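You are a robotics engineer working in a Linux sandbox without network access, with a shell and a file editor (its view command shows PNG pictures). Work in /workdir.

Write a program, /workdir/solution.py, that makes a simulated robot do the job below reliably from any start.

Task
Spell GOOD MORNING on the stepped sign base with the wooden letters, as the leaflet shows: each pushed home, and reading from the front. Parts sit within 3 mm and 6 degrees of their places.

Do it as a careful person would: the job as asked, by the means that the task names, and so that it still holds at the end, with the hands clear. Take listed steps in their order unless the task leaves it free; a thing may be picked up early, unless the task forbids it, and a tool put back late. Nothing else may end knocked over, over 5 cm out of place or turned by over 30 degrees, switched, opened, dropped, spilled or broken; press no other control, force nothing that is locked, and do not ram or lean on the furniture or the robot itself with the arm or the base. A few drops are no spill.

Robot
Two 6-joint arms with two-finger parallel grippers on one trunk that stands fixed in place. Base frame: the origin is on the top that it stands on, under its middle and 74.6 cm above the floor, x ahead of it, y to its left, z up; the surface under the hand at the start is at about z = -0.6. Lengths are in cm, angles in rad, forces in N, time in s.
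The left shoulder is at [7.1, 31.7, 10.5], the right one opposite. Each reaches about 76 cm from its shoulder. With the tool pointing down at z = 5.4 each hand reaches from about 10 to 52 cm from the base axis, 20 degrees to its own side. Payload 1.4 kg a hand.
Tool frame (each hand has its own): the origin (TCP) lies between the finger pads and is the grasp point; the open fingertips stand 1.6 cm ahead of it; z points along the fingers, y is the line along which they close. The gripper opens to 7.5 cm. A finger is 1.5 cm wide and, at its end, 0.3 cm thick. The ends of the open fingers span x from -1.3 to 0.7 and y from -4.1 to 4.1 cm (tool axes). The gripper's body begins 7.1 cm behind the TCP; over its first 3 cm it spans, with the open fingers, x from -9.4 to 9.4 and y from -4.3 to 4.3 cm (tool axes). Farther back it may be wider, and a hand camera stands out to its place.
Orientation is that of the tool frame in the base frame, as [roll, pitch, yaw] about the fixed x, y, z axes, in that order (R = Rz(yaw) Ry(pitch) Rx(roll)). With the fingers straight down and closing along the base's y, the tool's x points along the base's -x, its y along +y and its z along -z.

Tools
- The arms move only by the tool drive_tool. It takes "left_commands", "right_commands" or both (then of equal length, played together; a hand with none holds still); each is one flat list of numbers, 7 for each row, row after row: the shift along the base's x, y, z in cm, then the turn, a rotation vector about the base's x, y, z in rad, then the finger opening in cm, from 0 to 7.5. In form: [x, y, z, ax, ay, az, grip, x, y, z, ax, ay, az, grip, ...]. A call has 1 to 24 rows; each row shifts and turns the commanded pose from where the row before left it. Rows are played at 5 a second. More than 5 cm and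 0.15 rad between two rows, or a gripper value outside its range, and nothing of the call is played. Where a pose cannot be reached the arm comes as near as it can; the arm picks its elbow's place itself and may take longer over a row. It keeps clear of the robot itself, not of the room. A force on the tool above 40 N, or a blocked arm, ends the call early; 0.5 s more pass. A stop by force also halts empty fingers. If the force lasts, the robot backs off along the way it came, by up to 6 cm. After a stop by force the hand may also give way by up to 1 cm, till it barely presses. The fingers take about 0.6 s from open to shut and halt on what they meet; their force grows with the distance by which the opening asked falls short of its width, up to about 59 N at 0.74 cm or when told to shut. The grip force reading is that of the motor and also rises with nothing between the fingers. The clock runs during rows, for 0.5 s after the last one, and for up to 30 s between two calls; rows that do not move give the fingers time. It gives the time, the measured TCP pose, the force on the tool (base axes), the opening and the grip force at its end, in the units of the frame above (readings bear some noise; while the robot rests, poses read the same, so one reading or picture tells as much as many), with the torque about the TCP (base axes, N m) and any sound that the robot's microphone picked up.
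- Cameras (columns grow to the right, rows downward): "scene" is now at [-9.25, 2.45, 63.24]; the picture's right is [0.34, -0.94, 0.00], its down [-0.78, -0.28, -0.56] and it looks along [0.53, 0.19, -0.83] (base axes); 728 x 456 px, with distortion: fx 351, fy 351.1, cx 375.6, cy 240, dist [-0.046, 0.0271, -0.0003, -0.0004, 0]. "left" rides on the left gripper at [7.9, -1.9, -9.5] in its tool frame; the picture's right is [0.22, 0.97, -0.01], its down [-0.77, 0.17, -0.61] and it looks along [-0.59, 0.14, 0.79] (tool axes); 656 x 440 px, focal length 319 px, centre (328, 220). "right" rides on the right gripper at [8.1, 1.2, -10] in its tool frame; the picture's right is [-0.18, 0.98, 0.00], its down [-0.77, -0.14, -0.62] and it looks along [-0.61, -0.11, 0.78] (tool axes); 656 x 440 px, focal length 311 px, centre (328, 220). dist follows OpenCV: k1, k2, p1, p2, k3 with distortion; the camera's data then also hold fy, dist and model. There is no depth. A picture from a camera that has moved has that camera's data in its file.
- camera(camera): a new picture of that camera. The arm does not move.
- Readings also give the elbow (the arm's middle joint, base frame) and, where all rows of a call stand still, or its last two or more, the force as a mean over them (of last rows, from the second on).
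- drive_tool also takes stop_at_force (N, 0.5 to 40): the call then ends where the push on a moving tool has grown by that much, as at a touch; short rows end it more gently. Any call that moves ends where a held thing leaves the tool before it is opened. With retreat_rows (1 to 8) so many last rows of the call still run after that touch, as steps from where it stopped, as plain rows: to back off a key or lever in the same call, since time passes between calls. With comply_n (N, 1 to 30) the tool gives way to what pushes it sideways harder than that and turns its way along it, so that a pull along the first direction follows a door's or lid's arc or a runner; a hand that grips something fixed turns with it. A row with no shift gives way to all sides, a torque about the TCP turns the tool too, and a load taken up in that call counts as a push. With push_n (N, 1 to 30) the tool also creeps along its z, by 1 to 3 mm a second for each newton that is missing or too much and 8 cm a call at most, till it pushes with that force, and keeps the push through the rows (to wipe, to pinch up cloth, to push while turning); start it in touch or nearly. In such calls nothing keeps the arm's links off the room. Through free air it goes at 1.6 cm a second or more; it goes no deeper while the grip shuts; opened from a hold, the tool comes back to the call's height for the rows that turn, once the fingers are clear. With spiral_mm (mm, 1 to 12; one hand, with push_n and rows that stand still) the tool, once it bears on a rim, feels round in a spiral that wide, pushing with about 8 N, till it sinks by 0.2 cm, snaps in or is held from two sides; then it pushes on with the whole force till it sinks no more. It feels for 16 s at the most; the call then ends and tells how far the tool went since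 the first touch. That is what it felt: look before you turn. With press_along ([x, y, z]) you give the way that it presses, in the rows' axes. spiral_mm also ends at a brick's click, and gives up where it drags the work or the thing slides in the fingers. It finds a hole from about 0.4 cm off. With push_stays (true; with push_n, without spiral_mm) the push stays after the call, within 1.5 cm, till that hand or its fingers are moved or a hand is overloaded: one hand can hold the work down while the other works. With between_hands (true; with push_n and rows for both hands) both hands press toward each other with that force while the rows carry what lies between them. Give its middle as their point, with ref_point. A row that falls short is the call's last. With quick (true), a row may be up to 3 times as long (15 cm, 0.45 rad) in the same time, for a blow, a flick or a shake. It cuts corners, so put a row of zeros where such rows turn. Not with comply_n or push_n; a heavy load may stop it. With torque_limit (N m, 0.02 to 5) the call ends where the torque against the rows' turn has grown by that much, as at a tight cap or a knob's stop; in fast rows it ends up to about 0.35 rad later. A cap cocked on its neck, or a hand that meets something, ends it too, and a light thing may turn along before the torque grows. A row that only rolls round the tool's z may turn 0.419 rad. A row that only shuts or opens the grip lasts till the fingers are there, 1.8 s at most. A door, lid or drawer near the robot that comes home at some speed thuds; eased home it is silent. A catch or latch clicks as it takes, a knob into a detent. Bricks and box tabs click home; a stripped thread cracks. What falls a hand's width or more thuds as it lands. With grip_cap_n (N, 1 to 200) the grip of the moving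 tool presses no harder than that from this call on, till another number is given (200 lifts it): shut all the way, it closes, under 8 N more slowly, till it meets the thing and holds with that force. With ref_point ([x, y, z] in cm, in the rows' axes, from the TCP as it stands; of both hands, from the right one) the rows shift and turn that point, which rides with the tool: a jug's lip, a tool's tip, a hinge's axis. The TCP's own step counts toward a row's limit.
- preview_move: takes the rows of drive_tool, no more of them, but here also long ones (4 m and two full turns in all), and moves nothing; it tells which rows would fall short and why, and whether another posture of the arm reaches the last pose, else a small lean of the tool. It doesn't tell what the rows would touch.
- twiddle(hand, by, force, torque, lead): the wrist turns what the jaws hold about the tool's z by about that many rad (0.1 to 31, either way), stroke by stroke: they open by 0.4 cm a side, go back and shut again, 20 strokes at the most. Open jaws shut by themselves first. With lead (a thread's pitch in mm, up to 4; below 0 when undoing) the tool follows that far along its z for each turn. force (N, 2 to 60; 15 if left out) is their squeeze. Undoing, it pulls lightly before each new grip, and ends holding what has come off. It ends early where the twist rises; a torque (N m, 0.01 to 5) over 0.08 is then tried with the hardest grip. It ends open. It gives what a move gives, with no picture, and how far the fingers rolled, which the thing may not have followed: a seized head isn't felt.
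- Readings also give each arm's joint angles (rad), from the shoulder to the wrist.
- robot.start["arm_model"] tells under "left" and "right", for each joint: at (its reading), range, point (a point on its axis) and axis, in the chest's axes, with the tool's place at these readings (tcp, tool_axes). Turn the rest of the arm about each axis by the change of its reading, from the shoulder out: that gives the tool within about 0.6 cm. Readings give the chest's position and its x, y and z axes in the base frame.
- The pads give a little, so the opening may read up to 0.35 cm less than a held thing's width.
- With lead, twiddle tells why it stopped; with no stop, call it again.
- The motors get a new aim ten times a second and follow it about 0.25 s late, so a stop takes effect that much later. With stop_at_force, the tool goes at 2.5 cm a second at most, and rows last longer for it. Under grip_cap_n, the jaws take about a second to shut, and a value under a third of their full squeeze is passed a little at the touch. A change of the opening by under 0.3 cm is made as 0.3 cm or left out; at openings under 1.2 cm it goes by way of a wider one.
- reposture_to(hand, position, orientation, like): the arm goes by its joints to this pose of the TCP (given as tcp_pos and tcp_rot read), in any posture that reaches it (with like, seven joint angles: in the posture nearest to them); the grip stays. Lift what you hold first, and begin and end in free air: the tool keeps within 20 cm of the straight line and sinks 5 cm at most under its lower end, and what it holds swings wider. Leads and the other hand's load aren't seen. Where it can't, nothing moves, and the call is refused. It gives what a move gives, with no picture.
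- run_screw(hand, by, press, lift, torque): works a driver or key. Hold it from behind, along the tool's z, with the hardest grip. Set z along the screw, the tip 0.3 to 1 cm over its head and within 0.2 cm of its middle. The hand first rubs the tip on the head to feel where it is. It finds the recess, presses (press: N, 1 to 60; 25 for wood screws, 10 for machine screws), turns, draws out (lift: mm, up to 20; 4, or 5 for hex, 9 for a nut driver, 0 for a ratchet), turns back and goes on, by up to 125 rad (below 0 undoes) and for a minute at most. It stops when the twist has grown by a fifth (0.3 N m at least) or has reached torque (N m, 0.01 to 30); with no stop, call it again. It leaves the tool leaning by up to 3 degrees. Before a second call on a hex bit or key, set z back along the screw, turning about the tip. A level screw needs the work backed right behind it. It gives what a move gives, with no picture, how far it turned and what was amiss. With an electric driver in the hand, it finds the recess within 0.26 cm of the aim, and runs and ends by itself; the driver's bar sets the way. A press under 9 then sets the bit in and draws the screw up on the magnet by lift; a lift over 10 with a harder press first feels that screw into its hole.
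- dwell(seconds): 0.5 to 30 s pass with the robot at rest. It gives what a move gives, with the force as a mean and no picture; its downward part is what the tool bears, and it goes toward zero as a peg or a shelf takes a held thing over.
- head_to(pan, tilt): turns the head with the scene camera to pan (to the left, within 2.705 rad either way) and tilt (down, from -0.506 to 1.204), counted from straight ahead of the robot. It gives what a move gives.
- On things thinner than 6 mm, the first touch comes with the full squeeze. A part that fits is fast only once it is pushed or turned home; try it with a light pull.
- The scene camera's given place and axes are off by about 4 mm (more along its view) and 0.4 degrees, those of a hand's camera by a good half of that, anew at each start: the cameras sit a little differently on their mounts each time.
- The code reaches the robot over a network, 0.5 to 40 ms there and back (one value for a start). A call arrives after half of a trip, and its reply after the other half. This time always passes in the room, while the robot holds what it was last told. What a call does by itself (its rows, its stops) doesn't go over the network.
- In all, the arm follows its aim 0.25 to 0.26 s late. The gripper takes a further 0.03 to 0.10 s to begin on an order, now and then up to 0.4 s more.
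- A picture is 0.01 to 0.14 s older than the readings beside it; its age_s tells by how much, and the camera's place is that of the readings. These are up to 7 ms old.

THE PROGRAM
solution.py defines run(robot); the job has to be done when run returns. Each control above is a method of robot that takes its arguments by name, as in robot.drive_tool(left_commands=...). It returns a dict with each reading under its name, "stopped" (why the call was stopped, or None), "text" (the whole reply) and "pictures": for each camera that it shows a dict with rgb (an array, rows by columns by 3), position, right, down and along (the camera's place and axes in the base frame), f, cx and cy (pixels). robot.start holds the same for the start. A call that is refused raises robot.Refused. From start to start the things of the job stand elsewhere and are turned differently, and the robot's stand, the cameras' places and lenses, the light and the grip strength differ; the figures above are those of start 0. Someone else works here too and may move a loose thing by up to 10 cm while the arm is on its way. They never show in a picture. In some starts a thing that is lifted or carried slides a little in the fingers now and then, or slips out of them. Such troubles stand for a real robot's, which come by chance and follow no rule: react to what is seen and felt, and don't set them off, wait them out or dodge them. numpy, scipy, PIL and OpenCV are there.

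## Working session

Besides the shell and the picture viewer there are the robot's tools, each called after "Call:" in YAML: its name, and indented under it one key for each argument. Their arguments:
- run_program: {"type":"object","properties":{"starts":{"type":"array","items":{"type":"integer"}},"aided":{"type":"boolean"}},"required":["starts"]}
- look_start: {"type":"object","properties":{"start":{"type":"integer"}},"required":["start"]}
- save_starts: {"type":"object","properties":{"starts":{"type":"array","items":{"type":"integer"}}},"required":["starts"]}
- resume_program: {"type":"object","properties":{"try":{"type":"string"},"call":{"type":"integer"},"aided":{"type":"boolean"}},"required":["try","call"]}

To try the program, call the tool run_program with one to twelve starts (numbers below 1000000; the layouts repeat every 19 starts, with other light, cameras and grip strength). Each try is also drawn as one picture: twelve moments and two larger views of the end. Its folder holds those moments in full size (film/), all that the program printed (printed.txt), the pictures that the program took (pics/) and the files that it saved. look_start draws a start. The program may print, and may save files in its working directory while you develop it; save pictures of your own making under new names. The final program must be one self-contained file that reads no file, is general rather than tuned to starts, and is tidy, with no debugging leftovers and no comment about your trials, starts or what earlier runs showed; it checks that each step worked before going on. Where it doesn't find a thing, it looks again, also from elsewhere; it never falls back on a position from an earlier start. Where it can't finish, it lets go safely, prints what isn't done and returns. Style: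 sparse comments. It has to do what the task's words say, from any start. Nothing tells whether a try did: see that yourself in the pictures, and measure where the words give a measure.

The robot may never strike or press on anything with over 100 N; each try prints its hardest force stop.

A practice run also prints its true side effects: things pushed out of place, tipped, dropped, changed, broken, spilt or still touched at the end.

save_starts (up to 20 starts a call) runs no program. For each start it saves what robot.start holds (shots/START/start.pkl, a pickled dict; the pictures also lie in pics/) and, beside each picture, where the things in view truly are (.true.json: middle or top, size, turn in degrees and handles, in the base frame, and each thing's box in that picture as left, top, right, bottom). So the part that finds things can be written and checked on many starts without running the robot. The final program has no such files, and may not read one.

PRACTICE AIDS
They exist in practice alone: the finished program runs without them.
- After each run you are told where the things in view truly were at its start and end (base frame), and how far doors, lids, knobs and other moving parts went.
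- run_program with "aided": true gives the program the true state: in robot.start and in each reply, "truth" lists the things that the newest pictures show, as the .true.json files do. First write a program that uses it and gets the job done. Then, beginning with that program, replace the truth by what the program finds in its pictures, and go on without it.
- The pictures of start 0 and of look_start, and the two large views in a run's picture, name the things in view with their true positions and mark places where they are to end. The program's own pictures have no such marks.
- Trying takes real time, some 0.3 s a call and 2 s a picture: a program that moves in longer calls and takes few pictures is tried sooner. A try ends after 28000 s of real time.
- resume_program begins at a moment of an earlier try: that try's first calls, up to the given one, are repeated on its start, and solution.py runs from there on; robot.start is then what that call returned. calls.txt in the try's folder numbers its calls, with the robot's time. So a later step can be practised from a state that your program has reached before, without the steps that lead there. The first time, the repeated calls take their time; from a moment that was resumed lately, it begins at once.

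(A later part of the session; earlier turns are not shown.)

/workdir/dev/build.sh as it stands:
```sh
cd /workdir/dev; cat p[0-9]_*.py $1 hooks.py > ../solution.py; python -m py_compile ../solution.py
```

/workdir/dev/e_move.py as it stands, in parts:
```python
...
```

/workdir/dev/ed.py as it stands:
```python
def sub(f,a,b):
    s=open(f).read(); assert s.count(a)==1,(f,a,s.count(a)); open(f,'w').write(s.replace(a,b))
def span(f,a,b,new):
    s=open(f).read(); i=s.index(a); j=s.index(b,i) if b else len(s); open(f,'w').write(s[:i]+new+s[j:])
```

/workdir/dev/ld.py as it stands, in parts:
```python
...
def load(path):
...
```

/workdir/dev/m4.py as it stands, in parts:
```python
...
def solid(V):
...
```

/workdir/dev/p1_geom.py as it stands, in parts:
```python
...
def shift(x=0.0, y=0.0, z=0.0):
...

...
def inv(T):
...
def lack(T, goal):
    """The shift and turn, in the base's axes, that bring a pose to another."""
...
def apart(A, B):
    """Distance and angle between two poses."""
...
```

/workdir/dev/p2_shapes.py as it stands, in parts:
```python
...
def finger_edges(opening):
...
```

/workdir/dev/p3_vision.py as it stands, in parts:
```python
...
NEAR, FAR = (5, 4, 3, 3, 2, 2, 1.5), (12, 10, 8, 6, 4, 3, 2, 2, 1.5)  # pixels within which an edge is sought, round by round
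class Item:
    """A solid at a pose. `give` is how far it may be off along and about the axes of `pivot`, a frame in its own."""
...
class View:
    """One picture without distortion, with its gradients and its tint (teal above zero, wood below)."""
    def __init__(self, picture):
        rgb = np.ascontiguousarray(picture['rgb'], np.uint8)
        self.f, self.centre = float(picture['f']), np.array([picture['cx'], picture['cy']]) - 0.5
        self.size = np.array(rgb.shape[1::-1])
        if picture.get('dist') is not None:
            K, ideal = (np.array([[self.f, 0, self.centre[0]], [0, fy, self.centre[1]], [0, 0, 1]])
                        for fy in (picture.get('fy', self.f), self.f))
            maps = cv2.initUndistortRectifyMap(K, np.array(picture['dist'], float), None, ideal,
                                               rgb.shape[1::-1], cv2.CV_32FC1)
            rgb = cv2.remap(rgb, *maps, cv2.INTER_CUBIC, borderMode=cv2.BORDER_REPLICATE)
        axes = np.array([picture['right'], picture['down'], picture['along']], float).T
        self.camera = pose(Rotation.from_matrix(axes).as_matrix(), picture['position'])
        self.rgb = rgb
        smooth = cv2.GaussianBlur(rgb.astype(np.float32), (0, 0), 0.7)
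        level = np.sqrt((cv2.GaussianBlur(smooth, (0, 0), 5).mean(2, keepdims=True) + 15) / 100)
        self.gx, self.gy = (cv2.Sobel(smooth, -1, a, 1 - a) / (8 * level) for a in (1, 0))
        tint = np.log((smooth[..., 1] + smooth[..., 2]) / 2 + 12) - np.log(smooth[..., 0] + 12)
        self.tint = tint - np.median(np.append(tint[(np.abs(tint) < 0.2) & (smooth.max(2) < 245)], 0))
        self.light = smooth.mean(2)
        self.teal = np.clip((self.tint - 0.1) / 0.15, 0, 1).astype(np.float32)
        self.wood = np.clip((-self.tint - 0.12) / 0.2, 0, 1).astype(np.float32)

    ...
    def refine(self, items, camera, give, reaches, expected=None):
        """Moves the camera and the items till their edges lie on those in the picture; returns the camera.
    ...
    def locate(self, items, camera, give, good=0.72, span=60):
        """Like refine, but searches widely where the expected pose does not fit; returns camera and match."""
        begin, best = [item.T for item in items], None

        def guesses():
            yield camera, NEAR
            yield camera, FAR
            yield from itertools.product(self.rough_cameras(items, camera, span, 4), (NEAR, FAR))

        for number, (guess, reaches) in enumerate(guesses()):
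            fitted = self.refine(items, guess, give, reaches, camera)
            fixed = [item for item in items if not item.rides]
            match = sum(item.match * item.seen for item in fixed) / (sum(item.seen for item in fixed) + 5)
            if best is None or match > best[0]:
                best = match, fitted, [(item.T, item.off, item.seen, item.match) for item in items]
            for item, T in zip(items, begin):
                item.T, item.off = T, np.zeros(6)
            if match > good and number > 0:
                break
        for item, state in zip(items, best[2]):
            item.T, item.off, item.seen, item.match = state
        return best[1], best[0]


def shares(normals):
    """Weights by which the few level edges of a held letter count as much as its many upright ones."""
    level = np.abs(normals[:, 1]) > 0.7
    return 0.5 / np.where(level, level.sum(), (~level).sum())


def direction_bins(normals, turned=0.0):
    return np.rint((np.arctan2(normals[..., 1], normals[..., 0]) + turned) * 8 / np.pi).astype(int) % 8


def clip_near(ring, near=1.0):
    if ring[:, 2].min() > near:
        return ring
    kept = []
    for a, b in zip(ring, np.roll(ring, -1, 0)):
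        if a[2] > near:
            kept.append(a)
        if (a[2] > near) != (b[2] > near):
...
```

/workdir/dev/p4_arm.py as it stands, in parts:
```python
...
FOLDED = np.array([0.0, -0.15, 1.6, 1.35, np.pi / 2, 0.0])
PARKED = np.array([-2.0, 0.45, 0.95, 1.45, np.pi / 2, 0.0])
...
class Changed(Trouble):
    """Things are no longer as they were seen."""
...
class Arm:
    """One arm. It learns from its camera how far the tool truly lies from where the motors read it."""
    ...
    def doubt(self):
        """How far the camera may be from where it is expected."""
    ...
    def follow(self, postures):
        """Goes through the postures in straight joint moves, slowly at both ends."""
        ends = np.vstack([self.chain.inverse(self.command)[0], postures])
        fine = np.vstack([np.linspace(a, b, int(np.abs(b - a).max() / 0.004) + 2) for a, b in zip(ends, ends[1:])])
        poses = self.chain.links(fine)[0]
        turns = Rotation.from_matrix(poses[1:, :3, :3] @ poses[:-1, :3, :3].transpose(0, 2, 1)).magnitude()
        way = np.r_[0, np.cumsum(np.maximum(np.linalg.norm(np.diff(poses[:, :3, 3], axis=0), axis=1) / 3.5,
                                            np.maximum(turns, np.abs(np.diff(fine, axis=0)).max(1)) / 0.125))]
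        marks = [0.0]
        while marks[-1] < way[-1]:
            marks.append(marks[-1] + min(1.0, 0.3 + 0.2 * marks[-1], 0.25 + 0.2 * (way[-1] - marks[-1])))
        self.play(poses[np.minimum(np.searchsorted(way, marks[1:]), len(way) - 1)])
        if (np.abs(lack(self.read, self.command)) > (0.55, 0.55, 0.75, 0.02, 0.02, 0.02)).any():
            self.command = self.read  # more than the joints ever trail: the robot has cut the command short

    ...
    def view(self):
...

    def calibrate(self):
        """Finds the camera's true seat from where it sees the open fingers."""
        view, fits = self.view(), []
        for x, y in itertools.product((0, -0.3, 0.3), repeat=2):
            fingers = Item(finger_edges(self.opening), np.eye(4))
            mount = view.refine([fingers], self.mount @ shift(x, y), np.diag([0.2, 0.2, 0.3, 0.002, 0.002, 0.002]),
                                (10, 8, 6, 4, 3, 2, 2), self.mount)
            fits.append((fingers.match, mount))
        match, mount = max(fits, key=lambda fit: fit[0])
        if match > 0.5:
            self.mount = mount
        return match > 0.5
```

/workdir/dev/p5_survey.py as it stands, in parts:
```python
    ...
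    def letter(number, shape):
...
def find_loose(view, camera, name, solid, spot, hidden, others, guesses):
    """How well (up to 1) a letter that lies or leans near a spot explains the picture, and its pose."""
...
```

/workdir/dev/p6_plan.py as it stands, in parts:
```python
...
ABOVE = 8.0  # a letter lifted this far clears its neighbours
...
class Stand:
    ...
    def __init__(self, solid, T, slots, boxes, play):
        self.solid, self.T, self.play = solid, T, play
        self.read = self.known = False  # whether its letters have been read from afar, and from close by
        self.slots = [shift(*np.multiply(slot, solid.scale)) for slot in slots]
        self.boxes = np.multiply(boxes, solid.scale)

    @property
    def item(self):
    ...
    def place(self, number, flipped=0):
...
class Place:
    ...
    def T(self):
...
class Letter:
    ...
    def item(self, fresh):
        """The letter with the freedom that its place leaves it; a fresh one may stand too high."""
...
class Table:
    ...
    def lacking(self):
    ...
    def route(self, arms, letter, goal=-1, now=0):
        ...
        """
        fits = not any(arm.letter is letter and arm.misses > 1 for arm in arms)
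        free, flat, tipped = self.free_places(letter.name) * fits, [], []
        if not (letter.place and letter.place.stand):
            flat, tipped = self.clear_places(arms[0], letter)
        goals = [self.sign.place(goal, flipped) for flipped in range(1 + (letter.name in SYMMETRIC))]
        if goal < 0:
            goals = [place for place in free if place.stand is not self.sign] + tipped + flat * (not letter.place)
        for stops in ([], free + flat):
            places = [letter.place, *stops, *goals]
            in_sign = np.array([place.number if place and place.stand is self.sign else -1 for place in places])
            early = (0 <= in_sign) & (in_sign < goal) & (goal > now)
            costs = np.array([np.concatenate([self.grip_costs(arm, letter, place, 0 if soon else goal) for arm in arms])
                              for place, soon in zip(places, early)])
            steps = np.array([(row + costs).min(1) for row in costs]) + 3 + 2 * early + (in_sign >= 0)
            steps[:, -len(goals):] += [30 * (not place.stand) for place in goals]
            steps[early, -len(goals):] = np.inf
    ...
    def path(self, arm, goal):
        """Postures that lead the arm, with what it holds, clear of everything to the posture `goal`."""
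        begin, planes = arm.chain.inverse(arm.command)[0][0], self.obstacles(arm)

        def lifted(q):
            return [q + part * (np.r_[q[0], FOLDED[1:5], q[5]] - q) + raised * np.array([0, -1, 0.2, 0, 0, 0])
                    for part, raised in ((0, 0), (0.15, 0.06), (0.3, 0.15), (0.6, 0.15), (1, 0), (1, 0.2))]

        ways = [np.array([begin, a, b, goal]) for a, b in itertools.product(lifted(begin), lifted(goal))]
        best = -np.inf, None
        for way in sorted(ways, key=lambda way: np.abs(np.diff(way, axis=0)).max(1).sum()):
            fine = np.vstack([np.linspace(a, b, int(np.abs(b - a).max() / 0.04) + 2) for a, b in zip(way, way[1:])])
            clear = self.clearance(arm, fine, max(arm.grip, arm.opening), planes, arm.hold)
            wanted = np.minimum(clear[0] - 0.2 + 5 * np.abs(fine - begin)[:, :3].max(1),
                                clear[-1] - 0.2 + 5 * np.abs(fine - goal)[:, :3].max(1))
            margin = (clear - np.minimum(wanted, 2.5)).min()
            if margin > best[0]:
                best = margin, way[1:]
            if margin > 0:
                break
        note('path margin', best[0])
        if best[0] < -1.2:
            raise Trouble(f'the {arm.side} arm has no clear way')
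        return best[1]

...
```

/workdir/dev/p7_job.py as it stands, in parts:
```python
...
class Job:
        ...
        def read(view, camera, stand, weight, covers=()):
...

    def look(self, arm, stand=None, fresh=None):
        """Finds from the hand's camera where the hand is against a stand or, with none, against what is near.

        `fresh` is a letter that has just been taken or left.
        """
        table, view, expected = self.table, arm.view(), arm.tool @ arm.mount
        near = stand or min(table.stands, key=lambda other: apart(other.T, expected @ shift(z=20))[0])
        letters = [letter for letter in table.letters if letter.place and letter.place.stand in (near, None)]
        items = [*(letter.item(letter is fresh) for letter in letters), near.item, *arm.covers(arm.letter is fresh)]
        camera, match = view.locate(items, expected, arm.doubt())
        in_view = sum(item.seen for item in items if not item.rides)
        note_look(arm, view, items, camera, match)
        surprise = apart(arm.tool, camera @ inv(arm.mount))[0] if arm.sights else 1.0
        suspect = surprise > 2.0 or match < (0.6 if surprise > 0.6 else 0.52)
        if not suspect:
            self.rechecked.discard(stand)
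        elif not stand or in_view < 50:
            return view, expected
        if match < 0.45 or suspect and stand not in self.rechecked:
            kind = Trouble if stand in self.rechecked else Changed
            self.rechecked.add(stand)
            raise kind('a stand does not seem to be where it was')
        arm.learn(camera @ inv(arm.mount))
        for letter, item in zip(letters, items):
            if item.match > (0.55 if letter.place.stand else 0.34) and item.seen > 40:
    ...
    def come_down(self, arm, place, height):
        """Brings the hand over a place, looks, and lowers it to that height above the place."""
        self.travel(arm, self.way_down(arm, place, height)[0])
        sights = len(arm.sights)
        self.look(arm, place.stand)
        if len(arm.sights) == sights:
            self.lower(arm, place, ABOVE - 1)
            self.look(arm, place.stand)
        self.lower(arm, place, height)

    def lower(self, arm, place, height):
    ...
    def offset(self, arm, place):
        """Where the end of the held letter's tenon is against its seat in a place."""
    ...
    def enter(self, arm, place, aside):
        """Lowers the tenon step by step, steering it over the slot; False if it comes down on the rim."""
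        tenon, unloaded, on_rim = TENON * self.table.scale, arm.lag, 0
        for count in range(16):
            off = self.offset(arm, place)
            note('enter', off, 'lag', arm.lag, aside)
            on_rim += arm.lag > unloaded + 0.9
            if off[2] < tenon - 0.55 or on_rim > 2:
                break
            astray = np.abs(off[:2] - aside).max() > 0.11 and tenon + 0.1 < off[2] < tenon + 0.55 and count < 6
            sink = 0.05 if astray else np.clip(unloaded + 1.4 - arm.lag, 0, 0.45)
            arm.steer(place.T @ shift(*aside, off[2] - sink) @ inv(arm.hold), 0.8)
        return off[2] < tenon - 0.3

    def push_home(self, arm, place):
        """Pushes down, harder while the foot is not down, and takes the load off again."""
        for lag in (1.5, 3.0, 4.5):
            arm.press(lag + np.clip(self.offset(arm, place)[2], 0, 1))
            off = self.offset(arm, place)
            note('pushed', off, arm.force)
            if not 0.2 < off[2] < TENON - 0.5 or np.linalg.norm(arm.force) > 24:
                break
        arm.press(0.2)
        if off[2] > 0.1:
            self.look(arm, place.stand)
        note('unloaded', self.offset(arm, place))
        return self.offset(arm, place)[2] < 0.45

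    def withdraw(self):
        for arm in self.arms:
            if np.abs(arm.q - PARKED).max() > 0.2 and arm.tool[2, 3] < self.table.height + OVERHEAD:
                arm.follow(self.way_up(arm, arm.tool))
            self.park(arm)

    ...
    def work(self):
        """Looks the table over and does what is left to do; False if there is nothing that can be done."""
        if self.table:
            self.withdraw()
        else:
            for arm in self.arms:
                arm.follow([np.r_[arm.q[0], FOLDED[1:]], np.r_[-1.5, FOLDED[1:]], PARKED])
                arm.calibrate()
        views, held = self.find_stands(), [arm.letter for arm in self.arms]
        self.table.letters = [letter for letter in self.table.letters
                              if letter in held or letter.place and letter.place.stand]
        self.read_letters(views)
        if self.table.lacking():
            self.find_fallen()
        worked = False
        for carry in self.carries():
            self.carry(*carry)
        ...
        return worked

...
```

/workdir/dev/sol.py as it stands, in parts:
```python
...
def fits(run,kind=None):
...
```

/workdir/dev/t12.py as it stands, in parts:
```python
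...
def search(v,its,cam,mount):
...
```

```bash
cd /workdir/dev; cat sol.py; cat > x3.py <<'EOF'
from ed import *
sub('p3_vision.py','''            fixed = [item for item in items if not item.rides]
            match = sum(item.match * item.seen for item in fixed) / (sum(item.seen for item in fixed) + 5)
''','''            match = joint_match(items)[0]
''')
sub('p3_vision.py','''        return best[1], best[0]

''','''        return best[1], best[0]

    def fits_better(self, items, camera, give, shifts):
        """Whether the fitted items match the picture clearly better when the camera is shifted by one of these."""
        match, seen = joint_match(items)
        for by in shifts:
            copies = [Item(item.solid, item.T, rides=item.rides) for item in items]
            self.refine(copies, shift(*by) @ camera, give, NEAR)
            if (joint_match(copies) > np.array([match + 0.04, 0.7 * seen])).all():
                return True
        return False


def joint_match(items):
    """How well the items that stand still match the picture, and how many of their edge points are in view."""
    fixed = [item for item in items if not item.rides]
    seen = sum(item.seen for item in fixed)
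    return sum(item.match * item.seen for item in fixed) / (seen + 5), seen

''')
sub('p4_arm.py','''        if (np.abs(lack(self.read, self.command)) > (0.55, 0.55, 0.75, 0.02, 0.02, 0.02)).any():
''','''        if self.lag > 1.5 and self.force[2] > 10:
            raise Changed(f'something is in the way of the {self.side} hand')
        if (np.abs(lack(self.read, self.command)) > (0.55, 0.55, 0.75, 0.02, 0.02, 0.02)).any():
''')
sub('p6_plan.py','''        self.boxes = np.multiply(boxes, solid.scale)
''','''        self.boxes, self.pitch = np.multiply(boxes, solid.scale), apart(*self.slots[:2])[0]
''')
sub('p7_job.py','''    def look(self, arm, stand=None, fresh=None):''','''    def look(self, arm, stand=None, fresh=None, arriving=False):''')
sub('p7_job.py','''        `fresh` is a letter that has just been taken or left.
''','''        `fresh` is a letter that has just been taken or left. On arriving, it makes sure that no slot passes for another.
''')
sub('p7_job.py','''        in_view = sum(item.seen for item in items if not item.rides)
''','')
sub('p7_job.py','''        suspect = surprise > 2.0 or match < (0.6 if surprise > 0.6 else 0.52)
''','''        shifts = np.outer((-2, -1, 1, 2), near.T[:3, 0] * near.pitch) if arriving else []
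        suspect = (surprise > 1.3 or match < (0.6 if surprise > 0.6 else 0.52)
                   or view.fits_better(items, camera, arm.doubt(), shifts))
''')
sub('p7_job.py','in_view < 50','joint_match(items)[1] < 50')
sub('p7_job.py','''        self.look(arm, place.stand)
        if len(arm.sights) == sights:
            self.lower(arm, place, ABOVE - 1)
            self.look(arm, place.stand)
''','''        self.look(arm, place.stand, arriving=True)
        if len(arm.sights) == sights:
            self.lower(arm, place, ABOVE - 1)
            self.look(arm, place.stand, arriving=True)
''')
sub('p7_job.py','''            on_rim += arm.lag''','''            if np.linalg.norm(off[:2]) > 1.5 or off[2] > tenon + 3:
                raise Changed(f'something keeps the {arm.letter.name} from its slot')
            on_rim += arm.lag''')
sub('p7_job.py','''        return self.offset(arm, place)[2] < 0.45
''','''        off = self.offset(arm, place)
        return -1 < off[2] < 0.45 and np.linalg.norm(off[:2]) < 1.5
''')
EOF
python x3.py; sh build.sh e_move.py
python - <<'EOF'
import glob,re,numpy as np
E=[];U=[]
for d in sorted(glob.glob('/workdir/runs/01[2-4]*')):
    t=open(d+'/notes.txt').read()
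    E+=[np.array(m.split(),float) for m in re.findall(r'enter \[([^\]]*)\]',t)];U+=[np.array(m.split(),float) for m in re.findall(r'unloaded \[([^\]]*)\]',t)]
E=np.array(E);U=np.array(U);print(np.sort(np.hypot(E[:,0],E[:,1]))[-8:],np.sort(E[:,2])[-8:],np.sort(U[:,2])[[0,1,2,-3,-2,-1]],np.sort(np.hypot(U[:,0],U[:,1]))[-5:])
EOF
```

```text
import glob,os
os.environ.setdefault('OPENBLAS_NUM_THREADS','1')
for _f in sorted(glob.glob('/workdir/dev/p[0-9]_*.py')): exec(compile(open(_f).read(),_f,'exec'))
from ld import *
import time
def overlay(v,items,cam,k=1,crop=None):
    im=cv2.resize((255*(v.rgb[:,:,::-1]/255.)**.8).astype(np.uint8),None,fx=k,fy=k,interpolation=cv2.INTER_CUBIC)
    for it,e in zip(items,v.visible_edges(items,cam)):
        if not len(e): continue
        _,uv,n=v.edge_pixels(it.in_camera(cam),e);er,cl=v.nearest_edges(uv,n,2)
        for u,a,c in zip(uv,er,cl): cv2.circle(im,tuple(np.rint(((u+.5)*k-.5)*16).astype(int).tolist()),14,(0,255,0) if c>0 and abs(a)<.8 else (255,0,255),-1,cv2.LINE_AA,4)
    if crop: x,y,w,h=[int(a*k) for a in crop]; im=im[y:y+h,x:x+w]
    return im

def note(*a): pass
def note_look(*a): pass
import functools
@functools.lru_cache(None)
def solid_of(name,scale,opening=0):
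    return sign_solid(scale) if name=='sign' else block_solid(scale) if name=='block' else finger_cover(opening) if name=='cover' else letter_solid(name,scale)
def fits(run,kind=None):
    d=glob.glob(f'/workdir/runs/{run}*')[0]; P={p['tag']:p for p in load(d+'/log.pkl')}
    for f in pickle.load(open(d+'/fits.pkl','rb')):
        if kind and not any(i[0]==kind for i in f['items']): continue
        its=[]
        for n,s,T,g,r in f['items']:
            its.append(Item(solid_of(n,s,f['opening'] if n=='cover' else 0),T,g,rides=r)); its[-1].name=n
        yield f,View(P[f['n']]),its
[0.77343713 0.77359033 0.79530434 0.80033618 0.80573259 0.81210837
 0.87139486 1.89833638] [5.236 5.273 5.316 5.445 5.445 5.456 5.584 5.692] [-0.178 -0.156 -0.153  0.426  0.502  0.722] [0.21440149 0.2167487  0.21966566 0.25710893 0.36009027]
```

```bash
cd /workdir/dev; python - <<'EOF'
import glob,re,numpy as np
for d in sorted(glob.glob('/workdir/runs/01[2-8]*')):
    t=open(d+'/notes.txt').read()
    E=[(n,np.array(m.split(),float)) for n,m in re.findall(r'\[(\d+)\] enter \[([^\]]*)\]',t)]
    o=[(n,round(e[2],1)) for n,e in E if e[2]>3.2 or np.hypot(*e[:2])>1]
    if o: print(d[-11:],len(o),[(n,float(z)) for n,z in o[:4]])
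EOF
cat > t20.py <<'EOF'
from sol import *
import sys
for run in sys.argv[1:]:
    t=open(glob.glob(f'/workdir/runs/{run}*')[0]+'/notes.txt').read().split('\n'); first=set()
    for a,b in zip(t,t[1:]):
        if 'path margin' in a and ' look ' in b: first.add(int(b[1:b.index(']')]))
    out=[];t0=time.time();k=0
    for f,v,its in fits(run):
        if f['n'] not in first: continue
        give=np.diag([0.7, 0.7, 0.7, 0.035, 0.035, 0.035])*.7; k+=1
        cam=v.refine(its,f['camera'],give,(2,1.5)); st=[i for i in its if i.name in('sign','block')][0]
        if v.fits_better(its,cam,give,np.outer((-2,-1,1,2),st.T[:3,0]*st.solid.scale*(5.2 if st.name=='sign' else 5.8))): out.append((f['n'],round(f['match'],2)))
    print(run,k,out,'%.1f s each'%((time.time()-t0)/k))
EOF
python t20.py 018_start21 018_start23 014_start52 014_start53 014_start68 & python t20.py 018_start30 018_start27 014_start54 014_start55 014_start56; wait
```

```text
012_start45 175 [('413', 3.3), ('414', 3.3), ('415', 3.3), ('416', 3.3)]
012_start46 1219 [('229', 3.3), ('235', 3.3), ('236', 3.4), ('237', 3.7)]
016_start20 3 [('206', 2.7), ('1308', 2.7), ('1347', 2.7)]
016_start27 182 [('193', 3.2), ('194', 3.2), ('381', 3.2), ('587', 3.5)]
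018_start21 14 [('129', 6.2), ('130', 6.1), ('131', 6.1), ('132', 6.0)]
018_start30 39 [] 0.3 s each
018_start27 33 [] 0.3 s each
014_start54 30 [] 0.3 s each
014_start55 33 [] 0.3 s each
014_start56 27 [] 0.3 s each
018_start21 45 [(127, np.float64(0.67)), (160, np.float64(0.74))] 0.3 s each
018_start23 33 [] 0.3 s each
014_start52 36 [] 0.3 s each
014_start53 30 [] 0.3 s each
014_start68 32 [] 0.3 s each
```

Call:
run_program:
  starts: [21,30,22,25]

```text
start 21: the program ran to its end; ended at 627 s after 335 calls; force stops 0; side effects: none; picture: runs/019_start21/film.png
truly, at the start (base frame, cm): wooden n letter middle [17.3, 48.4, 3.5], turned -99.0 degrees; wooden o letter middle [32.7, 44.0, 3.5], turned -104.0 degrees; wooden r letter middle [32.2, -18.7, 3.5], turned -56.0 degrees; wooden m letter middle [28.0, 56.7, 3.5], turned -112.0 degrees; wooden i letter middle [39.3, -15.1, 3.5], turned 116.0 degrees; wooden o letter middle [20.3, 58.9, 3.5], turned 70.0 degrees; wooden d letter middle [29.8, -13.8, 3.5], turned 111.0 degrees; wooden o letter middle [48.9, -16.5, 3.5], turned -64.0 degrees; wooden n letter middle [46.5, -11.6, 3.5], turned -64.0 degrees; wooden g letter middle [44.1, -6.7, 3.5], turned -64.0 degrees; stepped sign base middle [35.8, 18.5, 3.0], turned -108.0 degrees; letter block middle [39.3, -15.1, 0.7], turned -64.0 degrees; wooden v letter middle [36.9, -10.3, 3.5], turned -64.0 degrees; wooden a letter middle [34.2, 49.3, 3.5], turned -106.0 degrees; wooden e letter middle [26.5, 51.5, 3.5], turned -106.0 degrees; letter block middle [26.5, 51.5, 0.7], turned -106.0 degrees
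truly, at the end (base frame, cm): wooden n letter middle [33.5, 19.3, 4.0], turned -108.0 degrees; wooden o letter middle [37.6, 15.4, 8.2], turned 72.0 degrees; wooden r letter middle [35.0, 23.9, 4.0], turned -108.0 degrees; wooden g letter middle [40.6, 24.7, 8.2], turned -108.0 degrees; wooden m letter middle [38.1, 33.2, 4.0], turned -108.0 degrees; wooden i letter middle [31.9, 14.6, 4.0], turned 71.0 degrees; wooden o letter middle [39.1, 20.0, 8.2], turned -108.0 degrees; wooden d letter middle [36.0, 10.7, 8.2], turned -108.0 degrees; wooden o letter middle [36.6, 28.5, 4.0], turned 71.0 degrees; wooden n letter middle [30.4, 10.0, 4.0], turned -108.0 degrees; wooden g letter middle [28.9, 5.4, 4.0], turned -108.0 degrees; wooden e letter middle [26.5, 51.5, 3.5], turned -106.0 degrees; letter block middle [26.5, 51.5, 0.7], turned -106.0 degrees
a stand does not seem to be where it was
a stand does not seem to be where it was
a stand does not seem to be where it was
a stand does not seem to be where it was
a stand does not seem to be where it was

start 30: the program ran to its end; ended at 703 s after 396 calls; force stops 0; side effects: none; picture: runs/019_start30/film.png
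truly, at the start (base frame, cm): wooden n letter middle [41.0, -23.0, 3.6], turned 83.0 degrees; wooden r letter middle [55.1, -36.0, 3.6], turned 75.0 degrees; wooden g letter middle [40.2, -28.3, 3.6], turned -97.0 degrees; wooden m letter middle [33.8, 43.2, 3.6], turned 81.0 degrees; wooden i letter middle [24.2, 33.8, 3.6], turned -101.0 degrees; wooden o letter middle [39.8, 31.2, 3.6], turned -91.0 degrees; wooden d letter middle [41.6, 41.9, 3.6], turned 79.0 degrees; wooden o letter middle [56.7, -25.3, 3.6], turned 90.0 degrees; wooden n letter middle [48.0, -29.5, 3.6], turned -98.0 degrees; wooden g letter middle [55.9, -30.6, 3.6], turned 82.0 degrees; wooden a letter middle [40.7, 36.5, 3.6], turned -99.0 degrees; wooden e letter middle [32.9, 37.8, 3.6], turned -99.0 degrees; letter block middle [32.9, 37.8, 0.8], turned -99.0 degrees; stepped sign base middle [38.3, 4.7, 3.1], turned -110.0 degrees; leaflet middle [64.6, 11.6, 13.1], turned -87.0 degrees; letter block middle [48.0, -29.5, 0.8], turned -98.0 degrees
truly, at the end (base frame, cm): wooden n letter middle [36.0, 5.5, 4.2], turned -110.0 degrees; wooden o letter middle [41.6, 6.1, 8.3], turned -110.0 degrees; wooden r letter middle [37.7, 10.0, 4.2], turned -109.0 degrees; wooden g letter middle [31.1, -8.2, 4.2], turned -110.0 degrees; wooden m letter middle [41.0, 19.1, 4.2], turned 70.0 degrees; wooden i letter middle [34.4, 0.9, 4.2], turned 70.0 degrees; wooden o letter middle [39.3, 14.6, 4.2], turned -110.0 degrees; wooden d letter middle [38.3, -3.1, 8.3], turned -110.0 degrees; wooden o letter middle [40.0, 1.5, 8.3], turned 70.0 degrees; wooden n letter middle [32.8, -3.6, 4.2], turned -110.0 degrees; wooden g letter middle [43.3, 10.7, 8.3], turned -110.0 degrees
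a stand does not seem to be where it was
a stand does not seem to be where it was
a stand does not seem to be where it was
a stand does not seem to be where it was
a stand does not seem to be where it was

start 22: the program ran to its end; ended at 568 s after 341 calls; force stops 0; side effects: none; picture: runs/019_start22/film.png
truly, at the start (base frame, cm): wooden n letter middle [32.2, -41.3, 3.0], turned 105.0 degrees; wooden o letter middle [30.2, 9.7, 3.0], turned 103.0 degrees; wooden r letter middle [46.2, 12.8, 3.0], turned 94.0 degrees; wooden g letter middle [16.1, -43.9, 3.0], turned -82.0 degrees; wooden m letter middle [33.1, -46.8, 3.0], turned -82.0 degrees; wooden i letter middle [28.1, 20.6, 3.0], turned 102.0 degrees; wooden o letter middle [44.1, 23.7, 3.0], turned -78.0 degrees; wooden d letter middle [25.0, -48.1, 3.0], turned 93.0 degrees; wooden o letter middle [36.1, 22.1, 3.0], turned -85.0 degrees; wooden n letter middle [33.9, -52.3, 3.0], turned 105.0 degrees; wooden g letter middle [17.0, -49.4, 3.0], turned -81.0 degrees; wooden v letter middle [24.1, -42.6, 3.0], turned -81.0 degrees; letter block middle [25.0, -48.1, 0.1], turned -81.0 degrees; wooden a letter middle [45.1, 18.2, 3.0], turned -79.0 degrees; wooden e letter middle [37.1, 16.7, 3.0], turned -79.0 degrees; letter block middle [37.1, 16.7, 0.1], turned -79.0 degrees
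truly, at the end (base frame, cm): wooden n letter middle [35.2, -25.1, 3.6], turned -89.0 degrees; wooden o letter middle [40.3, -17.6, 7.8], turned -89.0 degrees; wooden r letter middle [35.0, -10.2, 3.6], turned -89.0 degrees; wooden g letter middle [35.3, -30.2, 3.6], turned -89.0 degrees; wooden m letter middle [34.9, -0.2, 3.6], turned 91.0 degrees; wooden i letter middle [35.2, -20.2, 3.6], turned 91.0 degrees; wooden o letter middle [40.3, -12.6, 7.8], turned 90.0 degrees; wooden d letter middle [40.4, -22.6, 7.8], turned -89.0 degrees; wooden o letter middle [35.0, -5.2, 3.6], turned -89.0 degrees; wooden n letter middle [35.1, -15.1, 3.6], turned -90.0 degrees; wooden g letter middle [40.2, -7.6, 7.8], turned -89.0 degrees; letter block middle [25.0, -48.1, 0.1], turned -81.0 degrees; wooden v letter middle [24.1, -42.6, 3.0], turned -81.0 degrees
a stand does not seem to be where it was
a stand does not seem to be where it was

start 25: the program ran to its end; ended at 622 s after 343 calls; force stops 0; side effects: none; picture: runs/019_start25/film.png
truly, at the start (base frame, cm): wooden n letter middle [49.0, -27.9, 3.5], turned 91.0 degrees; wooden o letter middle [23.8, 31.6, 3.5], turned 96.0 degrees; wooden r letter middle [49.3, -33.5, 3.5], turned 91.0 degrees; wooden g letter middle [38.7, 44.5, 3.5], turned 96.0 degrees; wooden m letter middle [32.7, -28.8, 3.5], turned -91.0 degrees; wooden i letter middle [41.2, -33.9, 3.5], turned 94.0 degrees; wooden o letter middle [40.0, 33.4, 3.5], turned 99.0 degrees; wooden d letter middle [33.0, -34.3, 3.5], turned -87.0 degrees; wooden o letter middle [22.5, 42.7, 3.5], turned 105.0 degrees; wooden n letter middle [30.6, 43.6, 3.5], turned 99.0 degrees; wooden g letter middle [49.6, -39.1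, 3.5], turned 93.0 degrees; wooden v letter middle [40.9, -28.4, 3.5], turned -87.0 degrees; wooden e letter middle [31.3, 38.0, 3.5], turned -84.0 degrees; letter block middle [31.3, 38.0, 0.7], turned -84.0 degrees; letter block middle [41.2, -33.9, 0.7], turned -87.0 degrees; wooden a letter middle [39.4, 39.0, 3.5], turned -84.0 degrees
truly, at the end (base frame, cm): wooden n letter middle [33.7, -10.5, 4.1], turned -88.0 degrees; wooden o letter middle [38.8, -2.8, 8.3], turned 91.0 degrees; wooden r letter middle [33.5, 4.5, 4.1], turned -89.0 degrees; wooden g letter middle [38.6, 7.2, 8.3], turned -89.0 degrees; wooden m letter middle [33.3, 14.6, 4.1], turned 91.0 degrees; wooden i letter middle [33.6, -5.4, 4.1], turned -89.0 degrees; wooden o letter middle [33.4, 9.6, 4.1], turned 92.0 degrees; wooden d letter middle [38.9, -7.8, 8.3], turned -89.0 degrees; wooden o letter middle [38.7, 2.1, 8.3], turned -89.0 degrees; wooden n letter middle [33.6, -0.5, 4.1], turned -89.0 degrees; wooden g letter middle [33.8, -15.4, 4.1], turned -89.0 degrees
a stand does not seem to be where it was
a stand does not seem to be where it was
a stand does not seem to be where it was
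a stand does not seem to be where it was
a stand does not seem to be where it was
```

```bash
cd /workdir/dev; cat > final.py <<'EOF'
# builds the clean solution.py from the parts
import glob,re,ast,sys
s=''.join(open(f).read() for f in sorted(glob.glob('/workdir/dev/p[0-9]_*.py')))
s='\n'.join(l for l in s.split('\n') if not re.search(r'\bnote(_\w+)?\(',l))
s=re.sub(r'\n+(# -{20,})',r'\n\n\n\1',s).rstrip('\n')+'\n'
t=ast.parse(s); open(sys.argv[1] if sys.argv[1:] else '/workdir/solution.py','w').write(s)
print(len(s.split('\n')),'lines; long:',[(i+1,len(l)) for i,l in enumerate(s.split('\n')) if len(l)>120])
loads={n.id for n in ast.walk(t) if isinstance(n,ast.Name) and isinstance(n.ctx,ast.Load)}|{n.attr for n in ast.walk(t) if isinstance(n,ast.Attribute) and isinstance(n.ctx,ast.Load)}
print('unused defs',[n.name for n in ast.walk(t) if isinstance(n,(ast.FunctionDef,ast.ClassDef)) and n.name not in loads and n.name[0]!='_'])
print('unused attrs',{n.attr for n in ast.walk(t) if isinstance(n,ast.Attribute) and isinstance(n.ctx,ast.Store)}-{n.attr for n in ast.walk(t) if isinstance(n,ast.Attribute) and isinstance(n.ctx,ast.Load)})
print('unused globals',[n.id for a in t.body if isinstance(a,ast.Assign) for n in ast.walk(a) if isinstance(n,ast.Name) and isinstance(n.ctx,ast.Store) and n.id not in loads])
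for f in ast.walk(t):
    if isinstance(f,ast.FunctionDef):
        L={n.id for n in ast.walk(f) if isinstance(n,ast.Name) and isinstance(n.ctx,ast.Load)}
        u=({n.id for n in ast.walk(f) if isinstance(n,ast.Name) and isinstance(n.ctx,ast.Store)}|{a.arg for a in f.args.args})-L-{'_','self'}
        if u: print('unused in',f.name,u)
EOF
python final.py /tmp/final.py; awk 'length>120' /tmp/final.py
```

```text
1706 lines; long: [(222, 125), (1438, 122), (1448, 121)]
unused defs ['run']
unused attrs {'rgb'}
unused globals []
NEAR, FAR = (5, 4, 3, 3, 2, 2, 1.5), (12, 10, 8, 6, 4, 3, 2, 2, 1.5)  # pixels within which an edge is sought, round by round
            match, T, name = max(((*find_loose(view, camera, name, table.solids[name], at, hidden, others, guesses), name)
        `fresh` is a letter that has just been taken or left. On arriving, it makes sure that no slot passes for another.
```

```bash
cd /workdir/dev; cat > t21.py <<'EOF'
from sol import *
import sys,re
out=[]
for d in sorted(glob.glob('/workdir/runs/01[2479]*'))[int(sys.argv[1])::2]:
    L=pickle.load(open(d+'/log.pkl','rb')); fs=[f for f in sorted(glob.glob(d+'/pics/*.png'),key=lambda f:int(os.path.basename(f).split('_')[0])) if not os.path.basename(f).startswith('000')]
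    for l,f in zip([l for l in L if l['kind']=='pic'][:2],fs):
        p=dict(l['o']['pictures'][l['cam']],rgb=cv2.imread(f)[:,:,::-1])
        class R: start=L[0]['o']; camera=staticmethod(lambda camera:dict(pictures={camera:p}))
        a=Arm(R,l['cam']); m0=a.mount.copy(); a.calibrate(); it=Item(finger_edges(a.opening),np.eye(4)); View(p).refine([it],a.mount,np.zeros((6,6)),(2,))
        out.append('%.2f/%.2f'%(it.match,apart(m0,a.mount)[0]))
print(' '.join(sorted(out)))
EOF
python t21.py 0 & python t21.py 1; wait
```

```text
0.53/0.20 0.56/0.21 0.57/0.50 0.63/0.14 0.65/0.09 0.65/0.19 0.65/0.68 0.66/0.15 0.66/0.17 0.66/0.38 0.66/0.50 0.68/0.25 0.68/0.32 0.70/0.46 0.72/0.23 0.72/0.37 0.75/0.26 0.77/0.47 0.79/0.09 0.80/0.21 0.81/0.27 0.82/0.48 0.83/0.26 0.84/0.34 0.85/0.23 0.88/0.17
0.56/0.32 0.59/0.24 0.63/0.19 0.64/0.16 0.64/0.30 0.65/0.43 0.66/0.13 0.67/0.32 0.67/0.41 0.67/0.46 0.68/0.27 0.70/0.25 0.70/0.30 0.70/0.37 0.71/0.12 0.71/0.25 0.72/0.18 0.72/0.20 0.73/0.31 0.73/0.39 0.74/0.10 0.74/0.42 0.75/0.25 0.79/0.37 0.80/0.26 0.84/0.39
```

```bash
cd /workdir/dev; cat > t21.py <<'EOF'
from sol import *
import sys,re
np.set_printoptions(precision=2,suppress=True,linewidth=200)
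for d in sorted(glob.glob('/workdir/runs/01[49]*'))[int(sys.argv[1])::2]:
    L=pickle.load(open(d+'/log.pkl','rb')); fs=[f for f in sorted(glob.glob(d+'/pics/*.png'),key=lambda f:int(os.path.basename(f).split('_')[0])) if not os.path.basename(f).startswith('000')]
    first=int(re.search(r'\[(\d+)\] CARRY',open(d+'/notes.txt').read())[1])
    for side in('left','right'):
        P=[dict(l['o']['pictures'][side],rgb=cv2.imread(f)[:,:,::-1]) for l,f in zip([l for l in L if l['kind']=='pic'],fs) if l['cam']==side and l['tag']<=first][:3]+[L[0]['o']['pictures'][side]]
        out=[]
        for p in P:
            class R: start=L[0]['o']; camera=staticmethod(lambda camera:dict(pictures={camera:p}))
            a=Arm(R,side); m0=a.mount.copy(); a.calibrate(); it=Item(finger_edges(a.opening),np.eye(4)); View(p).refine([it],a.mount,np.zeros((6,6)),(2,))
            out.append(np.r_[it.match,inv(a.mount)[:3,3]])
        out=np.array(out); print(d[-2:],side[0],out[:,0],np.linalg.norm(out[:,1:]-np.median(out[:,1:],0),axis=1))
EOF
python t21.py 0 > /tmp/a.txt & python t21.py 1; wait; cat /tmp/a.txt
```

```text
53 l [0.74 0.72 0.7  0.66] [0.01 0.02 0.01 0.02]
53 r [0.71 0.78 0.73 0.79] [0.04 0.02 0.02 0.02]
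55 l [0.72 0.72 0.73 0.75] [0.03 0.01 0.04 0.07]
55 r [0.66 0.75 0.72 0.72] [0.06 0.06 0.02 0.02]
57 l [0.64 0.7  0.69 0.69] [0.03 0.03 0.02 0.01]
57 r [0.67 0.81 0.78] [0.08 0.   0.05]
60 l [0.59 0.72 0.64] [0.06 0.   0.02]
60 r [0.7  0.78 0.81 0.7 ] [0.02 0.11 0.03 0.02]
68 l [0.68 0.65 0.64 0.65] [0.02 0.06 0.01 0.04]
68 r [0.72 0.84 0.7 ] [0.02 0.   0.06]
22 l [0.73 0.85 0.85 0.85] [0.03 0.   0.   0.02]
22 r [0.63 0.75 0.73 0.66] [0.05 0.03 0.03 0.02]
30 l [0.7  0.77 0.78 0.75] [0.03 0.02 0.   0.02]
30 r [0.8  0.87 0.84 0.73] [0.02 0.01 0.   0.01]
52 l [0.66 0.68 0.76] [0.05 0.   0.01]
52 r [0.68 0.55 0.68 0.66] [0.03 0.02 0.06 0.01]
54 l [0.83 0.88 0.85 0.79] [0.04 0.02 0.02 0.03]
54 r [0.65 0.76 0.71] [0.04 0.03 0.04]
56 l [0.81 0.87 0.84 0.73] [0.01 0.01 0.03 0.03]
56 r [0.7  0.69 0.63 0.72] [0.05 0.02 0.01 0.01]
59 l [0.79 0.81 0.86 0.76] [0.02 0.02 0.01 0.01]
59 r [0.65 0.7  0.69 0.66] [0.05 0.01 0.01 0.  ]
65 l [0.72 0.72 0.71 0.77] [0.01 0.   0.   0.01]
65 r [0.66 0.82 0.83 0.77] [0.03 0.   0.01 0.09]
21 l [0.85 0.8  0.88 0.81] [0.01 0.02 0.02 0.01]
21 r [0.84 0.9  0.9  0.79] [0.03 0.   0.01 0.  ]
25 l [0.82 0.82 0.83 0.82] [0.03 0.01 0.01 0.03]
25 r [0.63 0.68 0.67 0.66] [0.06 0.01 0.02 0.  ]
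```

```bash
cd /workdir/dev; cat > x3.py <<'EOF'
from ed import *
span('p4_arm.py','    def calibrate',None,'''    def calibrate(self, postures):
        """Goes through the postures and finds the camera's true seat from where it best sees the open fingers."""
        fits = [(0.45, self.mount)]
        for posture in postures:
            self.follow([posture])
            view = self.view()
            for x, y in itertools.product((0, -0.3, 0.3), repeat=2):
                fingers = Item(finger_edges(self.opening), np.eye(4))
                mount = view.refine([fingers], self.mount @ shift(x, y), np.diag([0.2, 0.2, 0.3, 0.002, 0.002, 0.002]),
                                    (10, 8, 6, 4, 3, 2, 2), self.mount)
                fits.append((fingers.match, mount))
        self.mount = max(fits, key=lambda fit: fit[0])[1]


''')
sub('p7_job.py','''                arm.follow([np.r_[arm.q[0], FOLDED[1:]], np.r_[-1.5, FOLDED[1:]], PARKED])
                arm.calibrate()
''','''                arm.calibrate([np.r_[arm.q[0], FOLDED[1:]], np.r_[-1.5, FOLDED[1:]], PARKED])
''')
sub('p3_vision.py','''NEAR, FAR = (5, 4, 3, 3, 2, 2, 1.5), (12, 10, 8, 6, 4, 3, 2, 2, 1.5)  # pixels within which an edge is sought, round by round
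''','''NEAR = (5, 4, 3, 3, 2, 2, 1.5)  # pixels within which an edge is sought, round by round
FAR = (12, 10, 8, 6, 4, 3, 2, 2, 1.5)
''')
sub('p3_vision.py','''        self.rgb = rgb
''','''        note_rgb(self, rgb)
''')
for f in('hooks.py','sol.py'): open(f,'a').write('def note_rgb(v,rgb): v.rgb=rgb\n')
sub('p7_job.py','''            match, T, name = max(((*find_loose(view, camera, name, table.solids[name], at, hidden, others, guesses), name)
                                  for name in table.lacking()), key=lambda fit: fit[0])
''','''            fits = [(*find_loose(view, camera, name, table.solids[name], at, hidden, others, guesses), name)
                    for name in table.lacking()]
            match, T, name = max(fits, key=lambda fit: fit[0])
''')
sub('p7_job.py','On arriving, it makes sure that no slot passes for another.','On arriving, no slot may pass for its neighbour.')
sub('p6_plan.py','''        for stops in ([], free + flat):''','''        if not goals:
            return np.inf, []
        for stops in ([], free + flat):''')
sub('p7_job.py','''    def withdraw(self):
        for arm in self.arms:
''','''    def withdraw(self):
        for arm in self.arms if self.table else ():
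''')
sub('p7_job.py','''        if self.table:
            self.withdraw()
        else:
            for arm''','''        self.withdraw()
        if not self.table:
            for arm''')
EOF
python x3.py; python final.py /tmp/final.py; sh build.sh
```

```text
1707 lines; long: []
unused defs ['run']
unused attrs set()
unused globals []
```

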